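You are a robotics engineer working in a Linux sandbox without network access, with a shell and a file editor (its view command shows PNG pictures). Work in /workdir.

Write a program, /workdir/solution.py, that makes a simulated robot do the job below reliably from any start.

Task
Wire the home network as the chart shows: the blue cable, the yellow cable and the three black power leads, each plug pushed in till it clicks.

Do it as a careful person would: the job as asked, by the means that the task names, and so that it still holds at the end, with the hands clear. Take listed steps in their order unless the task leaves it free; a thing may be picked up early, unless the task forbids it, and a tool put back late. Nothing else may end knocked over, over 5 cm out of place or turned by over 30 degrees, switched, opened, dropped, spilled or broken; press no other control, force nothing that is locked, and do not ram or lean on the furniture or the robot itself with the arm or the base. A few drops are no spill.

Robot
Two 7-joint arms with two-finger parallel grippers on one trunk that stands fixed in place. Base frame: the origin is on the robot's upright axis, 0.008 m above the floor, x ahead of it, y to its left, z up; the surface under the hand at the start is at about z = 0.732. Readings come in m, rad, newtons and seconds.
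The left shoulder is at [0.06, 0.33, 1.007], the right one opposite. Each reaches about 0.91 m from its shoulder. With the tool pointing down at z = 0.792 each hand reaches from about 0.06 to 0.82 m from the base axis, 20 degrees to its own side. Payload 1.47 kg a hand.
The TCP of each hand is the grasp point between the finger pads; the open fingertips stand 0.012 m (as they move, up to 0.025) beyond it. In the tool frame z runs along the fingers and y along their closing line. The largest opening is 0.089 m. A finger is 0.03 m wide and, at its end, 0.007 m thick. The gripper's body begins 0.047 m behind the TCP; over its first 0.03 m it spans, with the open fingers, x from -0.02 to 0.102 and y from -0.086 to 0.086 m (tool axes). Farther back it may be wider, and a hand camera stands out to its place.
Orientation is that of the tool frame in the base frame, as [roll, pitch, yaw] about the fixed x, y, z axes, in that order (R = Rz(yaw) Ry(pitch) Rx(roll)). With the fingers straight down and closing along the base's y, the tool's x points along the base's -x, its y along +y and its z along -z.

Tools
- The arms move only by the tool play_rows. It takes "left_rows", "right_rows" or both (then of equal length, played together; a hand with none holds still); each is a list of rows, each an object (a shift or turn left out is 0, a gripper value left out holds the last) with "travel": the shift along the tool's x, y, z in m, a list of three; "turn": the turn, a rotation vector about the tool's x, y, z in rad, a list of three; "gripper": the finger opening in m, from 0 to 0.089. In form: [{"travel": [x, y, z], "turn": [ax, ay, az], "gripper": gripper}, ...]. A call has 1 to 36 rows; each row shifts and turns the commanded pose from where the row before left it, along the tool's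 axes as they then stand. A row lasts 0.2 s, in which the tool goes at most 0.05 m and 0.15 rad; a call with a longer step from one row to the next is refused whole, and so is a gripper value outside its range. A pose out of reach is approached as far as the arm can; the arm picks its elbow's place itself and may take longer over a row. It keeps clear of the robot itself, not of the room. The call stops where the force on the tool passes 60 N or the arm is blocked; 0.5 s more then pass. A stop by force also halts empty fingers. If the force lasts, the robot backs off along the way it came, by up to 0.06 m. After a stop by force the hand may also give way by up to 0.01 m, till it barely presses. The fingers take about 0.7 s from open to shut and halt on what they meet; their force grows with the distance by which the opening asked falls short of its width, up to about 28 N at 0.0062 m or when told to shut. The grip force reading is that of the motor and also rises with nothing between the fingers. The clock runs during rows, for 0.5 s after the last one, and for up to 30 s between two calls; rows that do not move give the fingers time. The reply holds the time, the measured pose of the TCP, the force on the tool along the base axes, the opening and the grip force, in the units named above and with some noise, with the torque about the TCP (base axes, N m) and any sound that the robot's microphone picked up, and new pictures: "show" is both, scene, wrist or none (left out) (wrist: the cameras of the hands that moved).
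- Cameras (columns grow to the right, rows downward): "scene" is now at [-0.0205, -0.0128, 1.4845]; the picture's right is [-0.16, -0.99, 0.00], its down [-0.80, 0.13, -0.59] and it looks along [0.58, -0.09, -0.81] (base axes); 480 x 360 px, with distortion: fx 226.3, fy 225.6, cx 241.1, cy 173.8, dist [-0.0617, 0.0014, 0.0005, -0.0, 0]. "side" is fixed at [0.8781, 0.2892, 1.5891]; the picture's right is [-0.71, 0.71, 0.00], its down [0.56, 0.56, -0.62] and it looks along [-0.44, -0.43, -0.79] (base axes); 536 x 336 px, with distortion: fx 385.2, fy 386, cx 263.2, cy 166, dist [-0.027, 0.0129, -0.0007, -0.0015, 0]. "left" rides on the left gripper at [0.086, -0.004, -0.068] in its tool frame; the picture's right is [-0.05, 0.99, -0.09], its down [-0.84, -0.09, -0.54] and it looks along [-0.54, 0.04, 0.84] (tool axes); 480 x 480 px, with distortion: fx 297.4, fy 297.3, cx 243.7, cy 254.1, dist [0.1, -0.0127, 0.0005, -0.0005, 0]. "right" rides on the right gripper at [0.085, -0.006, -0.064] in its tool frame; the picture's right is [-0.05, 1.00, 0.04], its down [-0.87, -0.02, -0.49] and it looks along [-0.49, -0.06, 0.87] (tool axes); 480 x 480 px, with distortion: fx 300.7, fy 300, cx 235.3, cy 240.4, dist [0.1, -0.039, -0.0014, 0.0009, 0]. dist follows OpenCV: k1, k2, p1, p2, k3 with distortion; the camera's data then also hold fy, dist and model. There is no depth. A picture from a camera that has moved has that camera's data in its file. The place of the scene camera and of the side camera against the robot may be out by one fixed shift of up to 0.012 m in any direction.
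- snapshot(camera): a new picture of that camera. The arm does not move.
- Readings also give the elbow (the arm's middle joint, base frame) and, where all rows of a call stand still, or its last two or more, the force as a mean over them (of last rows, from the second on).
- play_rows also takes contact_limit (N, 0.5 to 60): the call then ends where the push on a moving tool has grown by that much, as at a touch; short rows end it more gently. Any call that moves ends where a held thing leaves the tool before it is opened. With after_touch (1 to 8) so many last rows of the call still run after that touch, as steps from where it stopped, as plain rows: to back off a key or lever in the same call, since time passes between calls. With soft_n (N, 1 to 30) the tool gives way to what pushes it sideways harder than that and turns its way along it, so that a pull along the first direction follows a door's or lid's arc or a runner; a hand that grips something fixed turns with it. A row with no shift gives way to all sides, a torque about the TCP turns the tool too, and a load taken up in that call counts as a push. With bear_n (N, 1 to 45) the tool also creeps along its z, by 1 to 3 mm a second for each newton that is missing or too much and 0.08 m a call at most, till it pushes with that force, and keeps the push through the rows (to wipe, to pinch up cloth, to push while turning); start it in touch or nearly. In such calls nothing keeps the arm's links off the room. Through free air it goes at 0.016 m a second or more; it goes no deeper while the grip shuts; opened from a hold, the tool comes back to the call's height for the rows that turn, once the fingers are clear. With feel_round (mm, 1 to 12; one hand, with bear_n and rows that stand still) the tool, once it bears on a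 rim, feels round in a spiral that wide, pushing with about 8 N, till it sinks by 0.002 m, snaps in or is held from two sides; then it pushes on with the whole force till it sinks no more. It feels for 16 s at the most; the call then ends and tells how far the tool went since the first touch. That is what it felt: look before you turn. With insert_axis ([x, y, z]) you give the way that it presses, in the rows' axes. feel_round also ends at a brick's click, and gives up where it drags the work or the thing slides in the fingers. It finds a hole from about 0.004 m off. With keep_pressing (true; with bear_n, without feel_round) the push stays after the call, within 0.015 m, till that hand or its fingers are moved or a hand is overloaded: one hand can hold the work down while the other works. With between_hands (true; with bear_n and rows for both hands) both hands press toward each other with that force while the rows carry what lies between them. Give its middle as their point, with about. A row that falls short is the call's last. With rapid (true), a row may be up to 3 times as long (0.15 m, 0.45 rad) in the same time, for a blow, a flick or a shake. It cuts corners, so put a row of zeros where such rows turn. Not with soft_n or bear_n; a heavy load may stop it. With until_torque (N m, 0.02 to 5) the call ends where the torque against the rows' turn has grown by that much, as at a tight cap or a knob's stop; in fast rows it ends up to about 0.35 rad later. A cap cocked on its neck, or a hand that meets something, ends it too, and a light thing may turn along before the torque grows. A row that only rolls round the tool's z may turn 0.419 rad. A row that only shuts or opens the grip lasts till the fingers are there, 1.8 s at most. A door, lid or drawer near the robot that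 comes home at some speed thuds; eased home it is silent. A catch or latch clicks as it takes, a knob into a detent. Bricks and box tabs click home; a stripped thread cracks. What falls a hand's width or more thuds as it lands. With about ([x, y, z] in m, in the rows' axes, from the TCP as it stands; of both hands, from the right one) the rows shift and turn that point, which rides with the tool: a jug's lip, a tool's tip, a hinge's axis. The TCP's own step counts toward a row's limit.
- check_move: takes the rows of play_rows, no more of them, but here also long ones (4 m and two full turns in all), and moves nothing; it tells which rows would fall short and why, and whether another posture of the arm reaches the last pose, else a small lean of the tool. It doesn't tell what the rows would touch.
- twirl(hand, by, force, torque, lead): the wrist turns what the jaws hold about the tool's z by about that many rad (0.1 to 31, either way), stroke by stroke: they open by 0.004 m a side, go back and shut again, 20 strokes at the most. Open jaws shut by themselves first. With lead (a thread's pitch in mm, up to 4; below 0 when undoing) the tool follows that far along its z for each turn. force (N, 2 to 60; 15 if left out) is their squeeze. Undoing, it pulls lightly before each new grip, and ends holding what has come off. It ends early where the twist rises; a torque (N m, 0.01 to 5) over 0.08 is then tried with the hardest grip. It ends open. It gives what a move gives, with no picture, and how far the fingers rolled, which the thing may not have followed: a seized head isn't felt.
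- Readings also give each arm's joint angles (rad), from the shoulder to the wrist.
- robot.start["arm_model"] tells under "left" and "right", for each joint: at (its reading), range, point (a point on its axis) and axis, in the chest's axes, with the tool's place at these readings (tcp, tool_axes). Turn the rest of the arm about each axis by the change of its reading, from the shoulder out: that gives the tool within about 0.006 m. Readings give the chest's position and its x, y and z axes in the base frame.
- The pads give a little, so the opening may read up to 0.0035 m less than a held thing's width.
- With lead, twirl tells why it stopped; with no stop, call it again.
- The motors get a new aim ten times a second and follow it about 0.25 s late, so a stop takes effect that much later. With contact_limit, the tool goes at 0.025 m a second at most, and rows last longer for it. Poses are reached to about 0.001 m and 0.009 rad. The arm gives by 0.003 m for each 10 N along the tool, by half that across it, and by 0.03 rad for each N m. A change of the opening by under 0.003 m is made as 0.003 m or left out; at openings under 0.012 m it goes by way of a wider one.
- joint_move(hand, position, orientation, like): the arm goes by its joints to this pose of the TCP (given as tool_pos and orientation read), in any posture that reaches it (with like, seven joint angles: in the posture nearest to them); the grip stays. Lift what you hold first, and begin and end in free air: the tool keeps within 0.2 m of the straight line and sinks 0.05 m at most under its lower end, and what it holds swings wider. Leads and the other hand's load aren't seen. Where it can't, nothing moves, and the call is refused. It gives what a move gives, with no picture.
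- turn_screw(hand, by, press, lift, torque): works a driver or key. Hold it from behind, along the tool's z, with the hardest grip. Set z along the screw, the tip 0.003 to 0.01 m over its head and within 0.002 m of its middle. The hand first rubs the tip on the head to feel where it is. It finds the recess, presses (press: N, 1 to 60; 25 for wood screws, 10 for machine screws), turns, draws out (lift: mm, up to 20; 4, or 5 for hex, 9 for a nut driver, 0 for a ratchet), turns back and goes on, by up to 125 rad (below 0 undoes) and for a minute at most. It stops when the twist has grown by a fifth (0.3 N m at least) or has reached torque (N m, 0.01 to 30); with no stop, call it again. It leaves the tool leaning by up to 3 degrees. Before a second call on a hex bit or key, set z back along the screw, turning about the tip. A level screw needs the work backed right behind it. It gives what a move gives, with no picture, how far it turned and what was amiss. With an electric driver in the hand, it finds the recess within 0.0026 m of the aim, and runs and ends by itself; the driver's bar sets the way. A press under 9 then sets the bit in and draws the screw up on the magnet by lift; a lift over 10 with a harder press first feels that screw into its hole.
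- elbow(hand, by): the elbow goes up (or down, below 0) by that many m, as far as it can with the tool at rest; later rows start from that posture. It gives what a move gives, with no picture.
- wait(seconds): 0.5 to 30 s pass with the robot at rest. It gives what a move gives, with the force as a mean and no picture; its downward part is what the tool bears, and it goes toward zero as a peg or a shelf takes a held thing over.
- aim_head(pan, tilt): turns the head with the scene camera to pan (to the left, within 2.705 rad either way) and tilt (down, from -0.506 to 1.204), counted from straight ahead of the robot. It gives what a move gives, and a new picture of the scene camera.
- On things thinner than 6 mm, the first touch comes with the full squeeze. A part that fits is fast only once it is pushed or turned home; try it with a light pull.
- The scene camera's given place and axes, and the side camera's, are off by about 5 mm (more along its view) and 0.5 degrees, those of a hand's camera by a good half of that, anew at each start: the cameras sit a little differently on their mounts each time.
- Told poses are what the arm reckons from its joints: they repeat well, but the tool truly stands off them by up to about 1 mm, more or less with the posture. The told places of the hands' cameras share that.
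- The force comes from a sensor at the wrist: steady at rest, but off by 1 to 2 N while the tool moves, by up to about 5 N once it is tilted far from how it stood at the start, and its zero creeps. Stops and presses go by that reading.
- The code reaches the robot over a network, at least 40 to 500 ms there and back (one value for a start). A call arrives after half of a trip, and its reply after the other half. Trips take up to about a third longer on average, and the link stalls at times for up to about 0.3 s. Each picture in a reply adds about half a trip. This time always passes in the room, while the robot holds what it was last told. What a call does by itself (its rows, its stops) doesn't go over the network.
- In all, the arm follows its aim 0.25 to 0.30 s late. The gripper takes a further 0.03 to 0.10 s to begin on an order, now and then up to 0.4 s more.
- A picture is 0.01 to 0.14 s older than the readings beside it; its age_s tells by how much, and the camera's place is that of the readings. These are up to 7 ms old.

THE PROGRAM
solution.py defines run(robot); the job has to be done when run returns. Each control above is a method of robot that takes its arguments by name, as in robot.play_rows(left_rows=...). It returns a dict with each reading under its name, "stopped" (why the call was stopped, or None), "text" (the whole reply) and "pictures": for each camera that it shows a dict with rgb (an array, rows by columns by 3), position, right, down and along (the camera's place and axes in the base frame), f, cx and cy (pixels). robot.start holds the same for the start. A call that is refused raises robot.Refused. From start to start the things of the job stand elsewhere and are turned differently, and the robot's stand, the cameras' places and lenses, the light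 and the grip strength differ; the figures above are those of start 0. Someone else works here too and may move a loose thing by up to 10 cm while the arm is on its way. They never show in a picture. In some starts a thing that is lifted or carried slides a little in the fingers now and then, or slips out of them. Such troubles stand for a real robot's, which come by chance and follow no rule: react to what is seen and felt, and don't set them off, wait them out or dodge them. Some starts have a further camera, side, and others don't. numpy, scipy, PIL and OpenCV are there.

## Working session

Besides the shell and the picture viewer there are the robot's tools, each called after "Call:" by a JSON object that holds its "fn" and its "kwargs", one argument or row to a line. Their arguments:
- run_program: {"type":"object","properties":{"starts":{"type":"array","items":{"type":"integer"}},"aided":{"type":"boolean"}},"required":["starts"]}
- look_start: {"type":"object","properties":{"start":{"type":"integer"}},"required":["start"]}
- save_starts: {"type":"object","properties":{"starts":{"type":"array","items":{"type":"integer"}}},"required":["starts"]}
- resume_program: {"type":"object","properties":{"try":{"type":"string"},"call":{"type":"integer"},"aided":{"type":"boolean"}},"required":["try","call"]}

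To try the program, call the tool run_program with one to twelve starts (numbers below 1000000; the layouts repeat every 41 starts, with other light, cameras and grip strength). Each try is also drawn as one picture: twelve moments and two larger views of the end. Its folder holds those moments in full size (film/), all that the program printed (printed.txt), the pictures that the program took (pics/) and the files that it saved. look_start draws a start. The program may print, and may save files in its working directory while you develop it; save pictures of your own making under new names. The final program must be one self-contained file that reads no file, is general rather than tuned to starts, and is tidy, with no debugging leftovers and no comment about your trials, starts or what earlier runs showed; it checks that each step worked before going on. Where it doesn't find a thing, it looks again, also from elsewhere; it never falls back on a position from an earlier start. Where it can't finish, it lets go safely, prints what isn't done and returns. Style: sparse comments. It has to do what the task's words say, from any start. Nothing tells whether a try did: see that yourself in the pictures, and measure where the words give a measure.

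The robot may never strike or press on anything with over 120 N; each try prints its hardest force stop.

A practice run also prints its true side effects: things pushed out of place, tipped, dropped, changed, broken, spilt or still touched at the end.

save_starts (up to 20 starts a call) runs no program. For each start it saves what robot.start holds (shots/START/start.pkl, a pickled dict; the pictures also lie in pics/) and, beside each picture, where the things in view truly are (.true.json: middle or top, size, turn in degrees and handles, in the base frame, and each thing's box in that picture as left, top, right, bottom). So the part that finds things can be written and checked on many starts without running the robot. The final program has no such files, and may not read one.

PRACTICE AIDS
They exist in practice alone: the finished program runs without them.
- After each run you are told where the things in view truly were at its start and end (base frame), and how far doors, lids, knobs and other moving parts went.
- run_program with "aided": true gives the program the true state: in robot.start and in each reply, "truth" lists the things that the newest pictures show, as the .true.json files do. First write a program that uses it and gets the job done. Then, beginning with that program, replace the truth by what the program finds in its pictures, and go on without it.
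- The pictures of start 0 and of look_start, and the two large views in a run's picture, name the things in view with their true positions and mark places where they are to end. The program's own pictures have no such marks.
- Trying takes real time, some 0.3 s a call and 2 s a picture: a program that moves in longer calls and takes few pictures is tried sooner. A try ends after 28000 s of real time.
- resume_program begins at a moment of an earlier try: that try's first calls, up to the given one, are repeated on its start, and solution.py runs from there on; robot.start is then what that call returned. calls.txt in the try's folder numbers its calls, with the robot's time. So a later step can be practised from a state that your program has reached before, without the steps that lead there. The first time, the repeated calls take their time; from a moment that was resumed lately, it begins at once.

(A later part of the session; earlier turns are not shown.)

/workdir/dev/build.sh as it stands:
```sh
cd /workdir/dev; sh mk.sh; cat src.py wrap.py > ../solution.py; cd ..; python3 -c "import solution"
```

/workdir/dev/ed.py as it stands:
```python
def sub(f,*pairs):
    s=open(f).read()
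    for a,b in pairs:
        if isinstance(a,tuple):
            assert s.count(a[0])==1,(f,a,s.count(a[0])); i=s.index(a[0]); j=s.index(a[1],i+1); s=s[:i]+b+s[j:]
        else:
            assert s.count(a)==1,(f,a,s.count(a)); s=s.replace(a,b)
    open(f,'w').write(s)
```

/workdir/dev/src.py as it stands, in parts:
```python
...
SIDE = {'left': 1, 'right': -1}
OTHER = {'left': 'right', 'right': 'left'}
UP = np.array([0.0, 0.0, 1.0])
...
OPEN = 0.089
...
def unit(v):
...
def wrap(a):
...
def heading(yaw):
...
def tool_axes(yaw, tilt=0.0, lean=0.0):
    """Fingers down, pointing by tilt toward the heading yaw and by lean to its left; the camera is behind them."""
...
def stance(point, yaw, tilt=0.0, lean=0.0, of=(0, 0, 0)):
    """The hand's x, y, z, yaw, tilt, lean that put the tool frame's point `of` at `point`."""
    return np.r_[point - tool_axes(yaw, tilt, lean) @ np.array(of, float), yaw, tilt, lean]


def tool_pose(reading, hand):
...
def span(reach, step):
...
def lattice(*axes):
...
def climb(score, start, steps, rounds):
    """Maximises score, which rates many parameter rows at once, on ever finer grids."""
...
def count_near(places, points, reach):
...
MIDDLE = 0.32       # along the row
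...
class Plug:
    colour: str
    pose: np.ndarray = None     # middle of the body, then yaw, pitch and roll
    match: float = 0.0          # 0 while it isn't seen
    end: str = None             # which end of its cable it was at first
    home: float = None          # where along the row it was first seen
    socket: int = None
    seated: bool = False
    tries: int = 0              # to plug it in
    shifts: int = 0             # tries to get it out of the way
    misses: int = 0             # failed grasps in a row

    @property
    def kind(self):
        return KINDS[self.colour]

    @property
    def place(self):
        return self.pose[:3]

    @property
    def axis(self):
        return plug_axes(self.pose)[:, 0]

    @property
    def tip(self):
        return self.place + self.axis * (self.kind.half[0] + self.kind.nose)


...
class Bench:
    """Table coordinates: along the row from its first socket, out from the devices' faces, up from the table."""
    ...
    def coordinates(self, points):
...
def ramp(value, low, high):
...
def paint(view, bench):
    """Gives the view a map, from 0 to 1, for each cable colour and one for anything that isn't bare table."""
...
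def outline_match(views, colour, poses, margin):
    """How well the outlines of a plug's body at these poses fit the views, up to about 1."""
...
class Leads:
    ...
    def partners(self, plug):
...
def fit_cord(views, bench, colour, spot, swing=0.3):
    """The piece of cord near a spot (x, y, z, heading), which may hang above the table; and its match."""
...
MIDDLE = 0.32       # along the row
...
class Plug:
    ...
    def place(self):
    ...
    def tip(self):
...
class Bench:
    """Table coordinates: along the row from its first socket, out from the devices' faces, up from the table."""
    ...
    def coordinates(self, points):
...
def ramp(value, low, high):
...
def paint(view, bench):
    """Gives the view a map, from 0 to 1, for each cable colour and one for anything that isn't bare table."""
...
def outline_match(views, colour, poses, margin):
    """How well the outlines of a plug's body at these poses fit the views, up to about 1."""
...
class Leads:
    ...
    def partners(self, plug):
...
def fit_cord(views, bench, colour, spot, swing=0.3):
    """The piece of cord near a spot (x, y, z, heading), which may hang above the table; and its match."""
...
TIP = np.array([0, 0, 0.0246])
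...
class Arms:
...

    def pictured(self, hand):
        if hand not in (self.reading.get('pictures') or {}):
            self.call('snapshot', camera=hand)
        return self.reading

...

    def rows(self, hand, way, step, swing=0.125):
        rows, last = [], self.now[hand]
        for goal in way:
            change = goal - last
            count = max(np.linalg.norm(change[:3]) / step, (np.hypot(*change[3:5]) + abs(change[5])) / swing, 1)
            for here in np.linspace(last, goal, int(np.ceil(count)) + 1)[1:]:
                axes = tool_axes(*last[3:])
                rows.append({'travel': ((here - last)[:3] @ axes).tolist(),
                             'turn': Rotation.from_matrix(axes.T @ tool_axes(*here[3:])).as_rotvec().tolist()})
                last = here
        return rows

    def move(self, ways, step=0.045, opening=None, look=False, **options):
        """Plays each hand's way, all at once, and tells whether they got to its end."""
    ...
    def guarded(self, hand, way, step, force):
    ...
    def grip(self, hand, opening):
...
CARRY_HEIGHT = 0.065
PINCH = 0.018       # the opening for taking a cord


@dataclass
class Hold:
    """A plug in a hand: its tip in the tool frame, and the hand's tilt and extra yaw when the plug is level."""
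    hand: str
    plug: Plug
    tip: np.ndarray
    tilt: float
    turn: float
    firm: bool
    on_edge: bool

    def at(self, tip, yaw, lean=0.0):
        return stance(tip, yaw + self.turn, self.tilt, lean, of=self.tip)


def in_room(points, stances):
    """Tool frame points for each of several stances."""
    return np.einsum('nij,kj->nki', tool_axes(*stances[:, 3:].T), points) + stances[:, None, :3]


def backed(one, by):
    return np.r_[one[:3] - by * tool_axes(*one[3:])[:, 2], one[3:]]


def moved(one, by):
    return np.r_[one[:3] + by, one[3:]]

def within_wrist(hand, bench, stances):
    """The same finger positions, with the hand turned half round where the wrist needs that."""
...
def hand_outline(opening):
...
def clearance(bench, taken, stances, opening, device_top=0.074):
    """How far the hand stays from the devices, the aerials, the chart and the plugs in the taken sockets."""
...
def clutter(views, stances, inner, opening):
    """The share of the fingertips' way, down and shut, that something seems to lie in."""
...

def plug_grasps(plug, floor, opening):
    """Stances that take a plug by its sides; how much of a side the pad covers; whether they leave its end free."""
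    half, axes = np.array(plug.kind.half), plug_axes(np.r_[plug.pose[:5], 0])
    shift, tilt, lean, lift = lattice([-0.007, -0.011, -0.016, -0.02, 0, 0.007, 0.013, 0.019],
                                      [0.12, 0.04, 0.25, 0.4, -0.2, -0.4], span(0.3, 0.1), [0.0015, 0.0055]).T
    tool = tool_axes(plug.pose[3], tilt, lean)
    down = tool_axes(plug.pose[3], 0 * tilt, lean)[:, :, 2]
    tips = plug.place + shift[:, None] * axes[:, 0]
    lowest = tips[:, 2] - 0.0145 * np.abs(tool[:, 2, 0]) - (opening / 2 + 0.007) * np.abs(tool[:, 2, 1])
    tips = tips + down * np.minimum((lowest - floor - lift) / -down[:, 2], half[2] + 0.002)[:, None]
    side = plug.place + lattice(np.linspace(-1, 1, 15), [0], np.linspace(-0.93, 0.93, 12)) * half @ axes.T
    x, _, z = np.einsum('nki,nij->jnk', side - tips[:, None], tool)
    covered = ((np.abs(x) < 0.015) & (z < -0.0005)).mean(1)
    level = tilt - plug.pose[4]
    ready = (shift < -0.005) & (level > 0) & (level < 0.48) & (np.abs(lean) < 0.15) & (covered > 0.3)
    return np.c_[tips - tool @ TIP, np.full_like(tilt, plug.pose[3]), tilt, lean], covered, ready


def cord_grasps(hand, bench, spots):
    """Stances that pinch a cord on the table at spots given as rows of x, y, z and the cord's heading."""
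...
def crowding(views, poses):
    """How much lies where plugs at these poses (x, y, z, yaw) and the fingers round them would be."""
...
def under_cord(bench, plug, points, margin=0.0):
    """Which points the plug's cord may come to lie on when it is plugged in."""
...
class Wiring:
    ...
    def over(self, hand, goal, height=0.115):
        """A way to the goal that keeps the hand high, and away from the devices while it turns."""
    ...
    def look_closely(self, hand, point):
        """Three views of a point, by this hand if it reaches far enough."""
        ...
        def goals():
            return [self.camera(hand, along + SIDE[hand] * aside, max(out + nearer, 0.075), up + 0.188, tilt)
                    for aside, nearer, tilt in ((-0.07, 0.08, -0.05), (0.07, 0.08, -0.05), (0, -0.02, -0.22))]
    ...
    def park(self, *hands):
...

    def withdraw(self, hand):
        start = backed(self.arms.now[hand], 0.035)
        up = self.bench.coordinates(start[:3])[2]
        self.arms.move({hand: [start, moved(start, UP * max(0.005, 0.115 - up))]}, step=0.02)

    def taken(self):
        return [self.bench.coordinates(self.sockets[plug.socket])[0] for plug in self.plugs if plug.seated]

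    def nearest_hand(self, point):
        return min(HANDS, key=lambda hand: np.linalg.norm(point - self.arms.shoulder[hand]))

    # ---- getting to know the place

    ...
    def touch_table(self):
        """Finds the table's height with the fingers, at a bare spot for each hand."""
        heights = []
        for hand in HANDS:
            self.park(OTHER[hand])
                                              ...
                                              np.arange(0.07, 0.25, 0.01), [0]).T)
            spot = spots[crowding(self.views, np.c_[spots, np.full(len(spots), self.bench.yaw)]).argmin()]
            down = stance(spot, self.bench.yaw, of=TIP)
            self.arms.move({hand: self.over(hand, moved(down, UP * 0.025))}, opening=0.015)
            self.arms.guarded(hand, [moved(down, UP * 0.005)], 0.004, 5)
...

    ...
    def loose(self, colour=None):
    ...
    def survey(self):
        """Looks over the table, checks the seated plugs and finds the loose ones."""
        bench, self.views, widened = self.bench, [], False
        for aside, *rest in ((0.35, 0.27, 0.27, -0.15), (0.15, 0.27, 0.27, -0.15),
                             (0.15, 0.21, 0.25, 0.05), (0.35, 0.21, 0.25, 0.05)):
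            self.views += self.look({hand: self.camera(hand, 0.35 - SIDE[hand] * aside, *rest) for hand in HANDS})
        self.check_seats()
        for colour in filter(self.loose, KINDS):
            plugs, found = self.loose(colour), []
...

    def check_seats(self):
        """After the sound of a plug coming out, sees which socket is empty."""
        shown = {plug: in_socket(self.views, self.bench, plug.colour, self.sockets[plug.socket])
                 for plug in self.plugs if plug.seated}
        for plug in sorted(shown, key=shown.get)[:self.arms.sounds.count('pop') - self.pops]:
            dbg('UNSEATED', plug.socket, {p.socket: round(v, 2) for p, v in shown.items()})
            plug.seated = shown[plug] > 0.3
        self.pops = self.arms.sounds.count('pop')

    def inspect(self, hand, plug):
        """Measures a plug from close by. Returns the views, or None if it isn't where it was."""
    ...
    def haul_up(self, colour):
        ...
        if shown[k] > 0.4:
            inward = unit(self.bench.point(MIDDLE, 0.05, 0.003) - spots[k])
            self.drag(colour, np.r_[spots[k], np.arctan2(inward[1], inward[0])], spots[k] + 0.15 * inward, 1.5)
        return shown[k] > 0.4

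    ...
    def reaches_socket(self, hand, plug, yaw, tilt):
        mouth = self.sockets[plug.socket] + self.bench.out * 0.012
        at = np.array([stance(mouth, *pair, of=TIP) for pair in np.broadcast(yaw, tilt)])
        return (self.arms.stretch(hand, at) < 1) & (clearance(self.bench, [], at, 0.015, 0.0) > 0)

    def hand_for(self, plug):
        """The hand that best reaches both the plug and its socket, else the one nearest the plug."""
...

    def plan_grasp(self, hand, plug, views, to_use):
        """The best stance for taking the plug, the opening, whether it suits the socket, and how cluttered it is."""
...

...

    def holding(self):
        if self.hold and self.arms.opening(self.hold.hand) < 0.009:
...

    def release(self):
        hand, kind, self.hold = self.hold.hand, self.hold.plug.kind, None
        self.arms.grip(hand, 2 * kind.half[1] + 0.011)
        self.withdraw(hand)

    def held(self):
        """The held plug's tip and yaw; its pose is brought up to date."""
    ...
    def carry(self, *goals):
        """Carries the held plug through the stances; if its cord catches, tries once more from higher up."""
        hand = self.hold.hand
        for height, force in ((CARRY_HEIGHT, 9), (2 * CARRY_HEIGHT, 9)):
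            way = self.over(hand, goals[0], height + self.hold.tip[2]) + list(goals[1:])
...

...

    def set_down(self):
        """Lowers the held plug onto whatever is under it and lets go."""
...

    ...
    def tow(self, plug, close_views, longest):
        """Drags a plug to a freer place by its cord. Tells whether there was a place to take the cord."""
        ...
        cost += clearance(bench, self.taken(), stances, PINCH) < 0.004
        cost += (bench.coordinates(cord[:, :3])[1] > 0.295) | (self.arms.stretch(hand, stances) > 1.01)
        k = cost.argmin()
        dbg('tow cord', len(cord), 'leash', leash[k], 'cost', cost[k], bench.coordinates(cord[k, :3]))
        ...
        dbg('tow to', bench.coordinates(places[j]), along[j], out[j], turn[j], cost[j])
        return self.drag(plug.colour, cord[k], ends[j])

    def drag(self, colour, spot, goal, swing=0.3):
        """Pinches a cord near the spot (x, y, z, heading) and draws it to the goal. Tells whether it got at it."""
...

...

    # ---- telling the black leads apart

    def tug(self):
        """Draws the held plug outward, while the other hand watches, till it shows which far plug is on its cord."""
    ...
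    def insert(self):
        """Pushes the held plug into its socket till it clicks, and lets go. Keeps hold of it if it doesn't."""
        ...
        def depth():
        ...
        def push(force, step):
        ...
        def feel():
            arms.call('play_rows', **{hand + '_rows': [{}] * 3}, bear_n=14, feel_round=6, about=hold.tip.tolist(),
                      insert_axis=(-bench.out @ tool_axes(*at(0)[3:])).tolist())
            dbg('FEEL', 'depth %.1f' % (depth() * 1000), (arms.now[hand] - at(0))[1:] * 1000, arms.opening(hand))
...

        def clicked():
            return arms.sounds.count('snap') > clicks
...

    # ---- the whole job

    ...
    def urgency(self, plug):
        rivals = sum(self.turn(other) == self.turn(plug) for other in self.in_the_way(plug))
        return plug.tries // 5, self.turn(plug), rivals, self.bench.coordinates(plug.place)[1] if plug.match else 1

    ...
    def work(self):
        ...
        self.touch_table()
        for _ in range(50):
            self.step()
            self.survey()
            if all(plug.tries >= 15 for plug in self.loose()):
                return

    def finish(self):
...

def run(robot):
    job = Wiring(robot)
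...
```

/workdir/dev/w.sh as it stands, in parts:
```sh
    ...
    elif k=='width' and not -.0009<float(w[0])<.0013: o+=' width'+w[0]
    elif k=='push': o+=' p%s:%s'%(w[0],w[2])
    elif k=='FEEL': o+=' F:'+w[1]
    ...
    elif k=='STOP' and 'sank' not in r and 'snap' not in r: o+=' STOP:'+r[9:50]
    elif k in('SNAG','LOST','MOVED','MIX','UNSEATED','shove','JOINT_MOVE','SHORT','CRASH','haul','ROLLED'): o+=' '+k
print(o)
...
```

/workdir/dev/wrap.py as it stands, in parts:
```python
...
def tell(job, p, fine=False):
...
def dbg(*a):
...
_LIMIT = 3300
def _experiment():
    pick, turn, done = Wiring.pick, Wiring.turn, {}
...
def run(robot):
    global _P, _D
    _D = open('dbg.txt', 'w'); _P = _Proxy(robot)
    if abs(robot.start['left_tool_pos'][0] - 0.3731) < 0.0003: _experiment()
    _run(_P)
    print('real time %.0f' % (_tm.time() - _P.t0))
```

```bash
cd /workdir/dev && cp -r /workdir/dev /workdir/dev_bak014 && cat > e1.py <<'E'
from ed import sub
sub('p1_cam.py',
("""    return np.r_[point - tool_axes(yaw, tilt, lean) @ np.array(of, float), yaw, tilt, lean]
""","""    place = point - (tool_axes(yaw, tilt, lean) @ np.array(of, float)[..., None])[..., 0]
    return np.stack(np.broadcast_arrays(*place.T, yaw, tilt, lean), -1)
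"""))
sub('p4_plugs.py',
("""    shifts: int = 0             # tries to get it out of the way
""","""    shifts: int = 0             # tries to get it out of the way
    rolls: int = 0              # quarter turns about its axis that it needs, either way
"""))
sub('p5_arms.py',
("""    def pictured(self, hand):""","""    def force(self, hand):
        return np.array(self.reading[hand + '_contact_force'])

    def pictured(self, hand):"""),
("""    def rows(self, hand, way""","""    def strain(self, hand, stances, most=0.98):
        \"\"\"Grows from 0 for stances too far from the shoulder or too near it.\"\"\"
        stretch = self.stretch(hand, stances)
        return 10 * np.abs(stretch - np.clip(stretch, 0.34, most))

    def rows(self, hand, way"""))
sub('p6_plan.py',
(("PINCH = 0.018","def in_room"),'''PINCH = 0.018       # the opening for taking a cord
PLAY = 0.011        # how much wider than a plug the fingers open


@dataclass
class Grasp:
    stance: np.ndarray
    width: float            # of the plug between the pads
    endwise: bool = False
    ready: bool = False     # the plug can go into its socket like this
    clutter: float = 0.0


@dataclass
class Hold:
    """A plug in a hand: its tip in the tool frame, and the hand's tilt and extra yaw when the plug is level."""
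    hand: str
    plug: Plug
    width: float
    tip: np.ndarray
    tilt: float
    turn: float
    firm: bool

    def at(self, tip, yaw):
        return stance(tip, yaw + self.turn, self.tilt, of=self.tip)


'''),
("def plug_grasps(","def side_grasps("),
("""    return np.c_[tips - tool @ TIP, np.full_like(tilt, plug.pose[3]), tilt, lean], covered, ready
""",'''    return stance(tips, plug.pose[3], tilt, lean, of=TIP), covered, ready


def end_grasps(plug, width):
    """Stances that take a plug end to end, just above its strain relief; the better ones first."""
    slants = [(0.55, 0)] if plug.rolls else [(0.35, 0.009), (0.32, 0.011), (0.29, 0.013), (0.27, 0.015)]
    tilt, shift = np.repeat(slants, 2, 0).T
    turn = np.resize([1, -1], len(tilt)) * np.copysign(np.pi / 2, plug.rolls)
    return stance(plug.place + plug.axis * (width / 2 - plug.kind.half[0]), plug.pose[3] + turn, tilt,
                  of=TIP + [0, 0, plug.kind.relief + 0.0005] - np.outer(shift, [1, 0, 0]))
'''))
sub('p7_job.py',
("max(out + nearer, 0.075), up + 0.188","np.clip(out + nearer, 0.075, 0.33), up + 0.188"),
(("    def withdraw(self","    def taken("),'''    def withdraw(self, hand):
        """Takes the empty hand up. A cord that has caught on the fingers is shed by moving them."""
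        arms = self.arms
        arms.move({hand: [backed(arms.now[hand], 0.035)]}, step=0.02)
        top = moved(arms.now[hand], UP * max(0.005, 0.115 - self.bench.coordinates(arms.now[hand][:3])[2]))
        for opening in (0, OPEN, PINCH):
            if arms.guarded(hand, [top], 0.02, 7):
                return
            dbg('SNARED', arms.force(hand))
            arms.grip(hand, opening)

'''),
("""            spot = spots[crowding(self.views, np.c_[spots, np.full(len(spots), self.bench.yaw)]).argmin()]
            down = stance(spot, self.bench.yaw, of=TIP)
""","""            stances = stance(spots, self.bench.yaw, of=TIP)
            down = stances[(crowding(self.views, np.c_[spots, stances[:, 3]]) + self.arms.strain(hand, stances)).argmin()]
"""),
("""        bench, self.views, widened = self.bench, [], False
""","""        bench, self.views, widened, pops = self.bench, [], False, self.unchecked_pops()
"""),
("        self.check_seats()\n","        self.check_seats(pops)\n"),
("    def check_seats(self):\n","""    def unchecked_pops(self):
        return self.arms.sounds.count('pop') - self.pops

    def check_seats(self, pops):
"""),
("[:self.arms.sounds.count('pop') - self.pops]","[:pops]"),
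("        self.pops = self.arms.sounds.count('pop')\n","        self.pops += pops\n"),
("""            inward = unit(self.bench.point(MIDDLE, 0.05, 0.003) - spots[k])
            self.drag(colour, np.r_[spots[k], np.arctan2(inward[1], inward[0])], spots[k] + 0.15 * inward, 1.5)
""","""            inward, along = self.bench.point(MIDDLE, 0.05, 0) - spots[k], np.clip(edge[k, 0], 0.1, 0.6)
            way = self.bench.point([along, along + np.copysign(0.17, MIDDLE - along)], 0.11, [0.28, 0.015])
            self.drag(colour, np.r_[spots[k], np.arctan2(inward[1], inward[0])], way, 1.5)
"""),
("""        at = np.array([stance(mouth, *pair, of=TIP) for pair in np.broadcast(yaw, tilt)])
""","""        at = np.atleast_2d(stance(mouth, yaw, tilt, of=TIP))
"""),
(("    def plan_grasp(","    def holding("),'''    def by_sides(self, hand, plug, views, to_use):
        """The best way to take the plug by its sides, if there is one."""
        bench, width = self.bench, 2 * plug.kind.half[1]
        up = bench.coordinates(plug.place)[2]
        floor = up - plug.kind.half[2] if up > 0.06 else 0.0
        stances, covered, ready = side_grasps(plug, bench.table + floor, width + PLAY)
        stances = within_wrist(hand, bench, stances)
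        gap = clearance(bench, self.taken(), stances, width + PLAY, floor - 0.006 if floor else 0.074)
        able = (gap > 0.002) & (covered > 0.14) & (self.arms.stretch(hand, stances) < 1.015)
        if not able.any():
            return None
        stances, covered, ready, gap = stances[able], covered[able], ready[able], gap[able]
        ready &= self.reaches_socket(hand, plug, stances[:, 3] - wrap(plug.pose[3] - bench.yaw), stances[:, 4])
        blocked = clutter(views, stances, width / 2 + 0.0025, width + PLAY)
        cost = (8 * blocked - covered + 0.5 * np.abs(stances[:, 5]) + 0.2 * np.abs(np.abs(stances[:, 4]) - 0.12)
                + 0.7 * (to_use & ~ready) + 30 * np.maximum(0, 0.008 - gap) + self.arms.strain(hand, stances)
                + 0.3 * count_near(self.grasps, stances[:, :3], 0.007))
        k = cost.argmin()
        dbg('grasp', stances[k, 3:], 'cov %.2f ready %d blocked %.3f gap %.3f' % (covered[k], ready[k], blocked[k], gap[k]))
        return Grasp(stances[k], width, ready=bool(ready[k]), clutter=blocked[k])

    def by_ends(self, hand, plug):
        """A way to take a plug end to end, so as to roll it over or to get it from beside the plank."""
        bench, kind = self.bench, plug.kind
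        width = 2 * kind.half[0] + kind.nose * (plug.colour != 'black')
        plug.pose[2] = max(plug.pose[2], bench.table + kind.half[2 - plug.rolls % 2])
        stances = within_wrist(hand, bench, end_grasps(plug, width))
        cost = (200 * np.maximum(0, -clearance(bench, self.taken(), stances, width + PLAY))
                + self.arms.strain(hand, stances) + 0.03 * np.arange(len(stances)))
        dbg('ENDS', cost, stances[cost.argmin(), 3:])
        return Grasp(stances[cost.argmin()], width, endwise=True) if cost.min() < 0.8 else None

    def fetch(self, plug, to_use):
        """Takes a plug in hand; where it can't be got at, shifts it instead. Tells whether it is held."""
        unsure, misses = len(self.leads.partners(plug)) > 1, count_near(self.visits, plug.place, 0.012)
        hand = self.hand_for(plug) if to_use and not (unsure or misses or plug.rolls) else self.nearest_hand(plug.place)
        dbg('FETCH' if to_use else 'SHIFT', hand, tell(self, plug), 'socket', plug.socket, 'tries', plug.tries, 'unsure' * unsure)
        views = self.inspect(hand, plug)
        if not views:
            return False
        ways = [self.by_sides(hand, plug, views, to_use), self.by_ends(hand, plug)]
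        grasp = next(filter(None, ways[::-1] if plug.rolls else ways), None)
        self.visits.append(plug.place)
        if not grasp or misses % 3 == (0 if grasp.clutter > 0.13 else 2):
            if self.tow(plug, views, 0.14 if ways[0] and misses < 2 else 0.3) or not grasp:
                return False
        if self.pick(hand, plug, grasp) and unsure and hand == plug.end:
            self.tug()
        return self.hold is not None

    def reach_round(self, hand, plug, grasp):
        """Brings the open fingers round a plug, if it is still in its place. Tells how far they fell short."""
        arms, goal = self.arms, grasp.stance
        self.park(OTHER[hand])
        self.grasps.append(goal[:3])
        if not arms.move({hand: self.over(hand, backed(goal, 0.042))}, 0.03, grasp.width + PLAY, look=True):
            return np.inf
        view, at_rest = paint(arms.view(hand), self.bench), arms.force(hand)
        pose, match = climb(lambda poses: outline_match([view], plug.colour, poses, 0.0015),
                            plug.pose, [0.0007, 0.0007, 0, 0.03, 0, 0], 1)
        dbg('hover', match, (pose - plug.pose)[:4] * 1000)
        if match < 0.4 * plug.match or np.linalg.norm(pose[:3] - plug.place) > 0.004:
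            dbg('MOVED', match, (pose - plug.pose)[:4] * 1000)
            return np.inf
        for above, step, force in ((0.014, 0.005, 6), (0, 0.002, 5), (0, 0.002, 5)):
            arms.guarded(hand, [backed(goal, above)], step, force)
            short = np.linalg.norm(arms.now[hand][:3] - goal[:3])
            if short < 0.002 or np.linalg.norm(arms.force(hand) - at_rest) > 3:
                break
        return short

    def pick(self, hand, plug, grasp):
        arms, round_nose = self.arms, plug.colour == 'black'
        short = self.reach_round(hand, plug, grasp)
        spare = arms.grip(hand, 0) - grasp.width if short < 0.005 else -1
        dbg('pick short %.4f spare %.4f' % (short, spare), arms.force(hand), arms.reading[hand + '_grasp_force'])
        square = -0.0009 < spare < 0.0016 or round_nose and 0.004 < spare < 0.0052
        if not square and not -0.003 < spare < (0.01 if grasp.endwise else 0.003):
            arms.grip(hand, grasp.width + PLAY)
            self.withdraw(hand)
            return False
        point, tool = tool_pose(arms.reading, hand)
        if grasp.endwise:
            tilt = -grasp.stance[4] if plug.rolls else grasp.stance[4]
            plug.rolls -= np.sign(plug.rolls)
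        else:
            tilt = np.arctan(-(plug.axis @ tool[:, 2]) / (plug.axis @ tool[:, 0]))
            plug.pose[2] = max(plug.pose[2], self.bench.table + plug.kind.half[2] + spare / 2)
            plug.rolls = 0 if round_nose or spare > -0.0009 else (-1) ** (plug.tries // 2)
        turn = grasp.stance[3] - self.bench.yaw - wrap(plug.pose[3] - self.bench.yaw)
        self.hold = Hold(hand, plug, grasp.width, (plug.tip - point) @ tool * [1, grasp.endwise, 1], tilt, turn,
                         grasp.ready and square and short < 0.003)
        arms.guarded(hand, [backed(arms.now[hand], 0.028)], 0.008, 12)
        return self.holding()

'''),
("""        hand, kind, self.hold = self.hold.hand, self.hold.plug.kind, None
        self.arms.grip(hand, 2 * kind.half[1] + 0.011)
        self.withdraw(hand)
""","""        hold, self.hold = self.hold, None
        self.arms.grip(hold.hand, max(hold.width + PLAY, self.arms.opening(hold.hand) + 0.006))
        self.withdraw(hold.hand)
"""),
(("        for height, force in ((CARRY_HEIGHT, 9)","    def set_down("),'''        for height in (CARRY_HEIGHT, 2 * CARRY_HEIGHT):
            way = self.over(hand, goals[0], height + self.hold.tip[2]) + list(goals[1:])
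            arrived = self.arms.guarded(hand, way, 0.03, 9)
            if not arrived:
                dbg('SNAG', tell(self, self.hold.plug), self.arms.force(hand))
                self.arms.guarded(hand, [moved(self.arms.now[hand], 0.012 * unit(self.arms.force(hand)))], 0.004, 25)
            self.held()
            if not self.holding() or arrived:
                return self.hold is not None
        return False

    def lay_down(self, clear_of=None):
        """Lays the held plug on a bare spot: out of another plug's way, else where a hand can go on to its socket."""
        arms, hold, bench = self.arms, self.hold, self.bench
        plug, yaw = hold.plug, self.held()[1]
        along, out, turn = lattice(np.arange(-0.03, 0.77, 0.015), np.arange(0.08, 0.255, 0.01), span(0.5, 0.5)).T
        yaws = bench.yaw + np.clip(yaw - bench.yaw + turn, -1.9, 1.9)
        places = bench.point(along, out, 0.003)
        tips = places + heading(yaws) * (plug.kind.half[0] + plug.kind.nose) + UP * (plug.kind.half[2] - 0.0025)
        stances, way = hold.at(tips, yaws), places - plug.place
        cost = np.linalg.norm(way, axis=1) + np.maximum(0, -way @ plug.axis) + 0.06 * np.abs(turn)
        cost += arms.strain(hold.hand, stances, 0.96) + (clearance(bench, self.taken(), stances, 0.04) < 0.004)
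        cost += SIDE[hold.hand] * (stances[:, 3] - bench.yaw) < -0.5
        cost += 3 * np.maximum(0, 0.08 + 0.05 * ramp(np.abs(yaws - bench.yaw), 1.0, 1.8) - out)
        if clear_of:
            cost += under_cord(bench, clear_of, places, 0.025)
        else:
            cost += arms.strain(self.nearest_hand(self.sockets[plug.socket]), stance(places, yaws, 0.1, of=TIP), 0.88)
        for other in self.leads.partners(plug):
            if other.match:
                taut = np.linalg.norm(places - other.place, axis=1) - plug.kind.length
                cost += 10 * np.maximum(0, taut + 0.06) if other.seated else np.maximum(0, taut)
        best = np.argsort(cost)[:700]
        crowd = crowding(self.views, np.c_[places, yaws][best])
        k = best[(cost[best] + 4 * crowd).argmin()]
        dbg('lay down', along[k], out[k], yaws[k], 'crowd', crowd[(cost[best] + 4 * crowd).argmin()])
        if self.carry(moved(stances[k], UP * 0.02)):
            arms.guarded(hold.hand, [stances[k]], 0.003, 4)
        if self.hold:
            self.set_down()

'''),
("""        cost += (bench.coordinates(cord[:, :3])[1] > 0.295) | (self.arms.stretch(hand, stances) > 1.01)
""","""        cost += (bench.coordinates(cord[:, :3])[1] > 0.295) + self.arms.strain(hand, stances)
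"""),
("return self.drag(plug.colour, cord[k], ends[j])","return self.drag(plug.colour, cord[k], ends[[j]] + UP * 0.012)"),
(("    def drag(self","    # ---- telling the black"),'''    def drag(self, colour, spot, way, swing=0.3):
        """Pinches a cord near the spot (x, y, z, heading) and draws it along the way. Tells whether it got at it."""
        bench, arms, hand = self.bench, self.arms, self.nearest_hand(spot[:3])
        spot, match = fit_cord(self.look_closely(hand, spot[:3]), bench, colour, spot, swing)
        pinch = cord_grasps(hand, bench, spot[None])[0]
        dbg('cord', bench.coordinates(spot[:3]), spot[3], match)
        if match < 0.35 or clearance(bench, self.taken(), pinch[None], PINCH)[0] < 0:
            return False
        x, y, _ = way[0] - spot[:3]
        yaw = pinch[3] + wrap(np.arctan2(y, x) - spot[3]) / 2 - bench.yaw
        yaw = bench.yaw + SIDE[hand] * max(-0.5, SIDE[hand] * yaw)
        if arms.move({hand: self.over(hand, backed(pinch, 0.04))}, 0.03, PINCH):
            if arms.guarded(hand, [backed(pinch, 0.004)], 0.004, 6):
                arms.guarded(hand, [backed(pinch, -0.003)], 0.001, 3.5)
            arms.move({hand: [backed(arms.now[hand], 0.0003)]})
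            width = arms.grip(hand, 0)
            dbg('pinch', width, arms.now[hand][2] - pinch[2], arms.force(hand))
            if width > 0.0015:
                arms.guarded(hand, [backed(pinch, 0.015), *stance(way, yaw, of=TIP)], 0.012, 8)
                arms.guarded(hand, [backed(arms.now[hand], pinch[2] + 0.007 - arms.now[hand][2])], 0.004, 5)
            arms.grip(hand, PINCH + 0.006)
        self.withdraw(hand)
        return True

'''),
(("        def clicked():","    # ---- the whole job"),'''        def press_from_behind():
            arms.grip(hand, hold.width + 0.006)
            hold.tip = hold.tip + ahead * (2 * plug.kind.half[0] + plug.kind.nose
                                           + (0.0155 - abs(hold.tip[0])) / abs(ahead[0]))
            arms.guarded(hand, [at(-0.003)], 0.004, 8)
            dbg('BEHIND', arms.grip(hand, 0))
            push(46, 0.001)
            arms.grip(hand, hold.width + PLAY)

        def clicked():
            return arms.sounds.count('snap') > clicks

        def slipped():
            return depth() > plug.kind.nose + 0.0015
        if not hold.firm or not self.reaches_socket(hand, plug, *at(0)[3:5])[0]:
            return
        if not self.carry(at(0.08, 0.02), at(0.012, 0.018), at(0.008)):
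            return
        dbg('before', tell(self, plug, True))
        clicks, ahead = arms.sounds.count('snap'), -bench.out @ tool_axes(*at(0)[3:])
        for rise in (None, 0.0, 0.003, -0.003):
            arms.guarded(hand, [at(0.003, rise or 0.0)], 0.003, 25)
            if rise is None:
                push(14, 0.002)
            else:
                feel()
            entered = depth() > 0.002
            for force in (28, 46):
                if entered and not clicked() and not slipped() and not _BEHIND:
                    push(force, 0.001)
            if entered and not clicked() and (slipped() and plug.tries % 2 or _BEHIND):
                press_from_behind()
                plug.seated = clicked()
                dbg('SEATED' if plug.seated else 'LOST', plug.socket)
                return self.release()
            if clicked():
                plug.seated = True
                dbg('SEATED', plug.socket)
                self.release()
            if not self.holding():
                return
            spent = slipped()
            arms.move({hand: [moved(arms.now[hand], bench.out * (depth() + 0.004))]}, step=0.003)
            if spent:
                break
        arms.move({hand: [at(0.03)]}, step=0.005)
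        self.holding()

'''),
("insert_axis=(-bench.out @ tool_axes(*at(0)[3:])).tolist())","insert_axis=ahead.tolist())"),
("plug.tries // 5,","plug.tries // 4,"),
("""        for _ in range(50):
            self.step()
            self.survey()
            if all(plug.tries >= 15 for plug in self.loose()):
                return
""","""        for _ in range(60):
            if any(plug.tries < 16 for plug in self.loose()):
                self.step()
            elif not self.unchecked_pops():
                return
            self.survey()
"""))
sub('wrap.py',
(("def _experiment():","def run(robot)"),'''_BEHIND = False
def _experiment():
    fetch, turn, done = Wiring.fetch, Wiring.turn, {}
    def forced(job, plug, to_use):
        if plug.colour != 'black' and plug not in done:
            done[plug] = 1; plug.rolls = 2 * (-1) ** len(done); plug.tries = -4
        return fetch(job, plug, to_use)
    Wiring.fetch = forced
    Wiring.turn = lambda job, plug: {10: -4, 1: -3, 2: -2, 4: -1}.get(plug.socket, turn(job, plug))
    Wiring.in_the_way = lambda job, plug: []
'''),
("    global _P, _D\n","    global _P, _D, _BEHIND, _LIMIT\n"),
(": _experiment()\n",": _experiment(); _LIMIT = 2000\n    if abs(robot.start['left_tool_pos'][0] - 0.4602) < 0.0003: _BEHIND = True\n"))
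sub('w.sh',("'haul','ROLLED')","'haul','SNARED','BEHIND')"),("    elif k=='push'","    elif k=='END': o+=' END'\n    elif k=='push'"))
sub('p7_job.py',("        if grasp.endwise:\n            tilt","        if grasp.endwise:\n            dbg('END', plug.rolls)\n            tilt"))
E
python3 e1.py && sh build.sh && python3 lint.py src.py | grep -v unused | head -20
```

```text
undefined dbg in withdraw
undefined dbg in find_devices
undefined dbg in measure_sockets
undefined dbg in read_links
undefined dbg in touch_table
undefined dbg in survey
undefined tell in survey
undefined dbg in check_seats
undefined dbg in inspect
undefined tell in inspect
undefined dbg in haul_up
undefined dbg in by_sides
undefined dbg in by_ends
undefined dbg in fetch
undefined tell in fetch
undefined dbg in reach_round
undefined dbg in pick
undefined dbg in holding
undefined dbg in carry
undefined tell in carry
```

```bash
cd /workdir/dev && cat > e1.py <<'E'
from ed import sub
sub('p7_job.py',
(("            hold.tip = hold.tip + ahead","            arms.guarded(hand, [at(-0.003)]"),
"""            rear = np.array([np.copysign(0.016, ahead[0]), 0, TIP[2] - 0.005])
            hold.tip = rear + ahead * (2 * plug.kind.half[0] + plug.kind.nose)
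"""),
("not -0.003 < spare < (0.01 if grasp.endwise else 0.003)","abs(spare) > (0.013 if grasp.endwise else 0.003)"))
E
python3 e1.py && sh build.sh && python3 lint.py src.py | grep -v -E 'unused|dbg|tell' | head; python3 - <<'E'
import sys; sys.path.insert(0,'/workdir/dev')
from src import *
np.set_printoptions(precision=4,suppress=True,linewidth=150)
b=Bench(np.array([.6,.3,.7765,0.]),.732)
for yaw in (1.57,1.4,-1.7):
  p=Plug('black',np.r_[b.point(.1,.007,.006),yaw,0,0]); s=within_wrist('left',b,end_grasps(p,.028)); print(clearance(b,[],s,.039)); print((in_room(hand_outline(.039),s)[...,2].min(1)-.732))
p=Plug('blue',np.r_[b.point(.1,.15,.0075),1.57,0,0],rolls=1); s=within_wrist('left',b,end_grasps(p,.041)); print(s,(in_room(hand_outline(.039),s)[...,2].min(1)-.732))
print(side_grasps(p,.732,.026)[0].shape, stance(np.zeros(3),0.,.1), stance(np.zeros((2,3)),0.,of=TIP))
E
```

```text
undefined _BEHIND in insert
long [586, 816, 874, 1308]
[-0.0363  0.0006 -0.0329  0.0024 -0.0339  0.0041 -0.0354  0.006 ]
[0.0013 0.0013 0.0014 0.0014 0.0016 0.0016 0.0017 0.0017]
[-0.0368 -0.0038 -0.038  -0.0021 -0.0392 -0.0003 -0.0406  0.0015]
[0.0013 0.0013 0.0014 0.0014 0.0016 0.0016 0.0017 0.0017]
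[-0.0027 -0.0363 -0.001  -0.0368  0.0008 -0.038   0.0026 -0.0394]
[0.0013 0.0013 0.0014 0.0014 0.0016 0.0016 0.0017 0.0017]
[[ 0.4652  0.206   0.7643  3.1408  0.55    0.    ]
 [ 0.4348  0.206   0.7643 -0.0008  0.55    0.    ]] [0.0035 0.0035]
(672, 6) [0.  0.  0.  0.  0.1 0. ] [[0.     0.     0.0246 0.     0.     0.    ]
 [0.     0.     0.0246 0.     0.     0.    ]]
```

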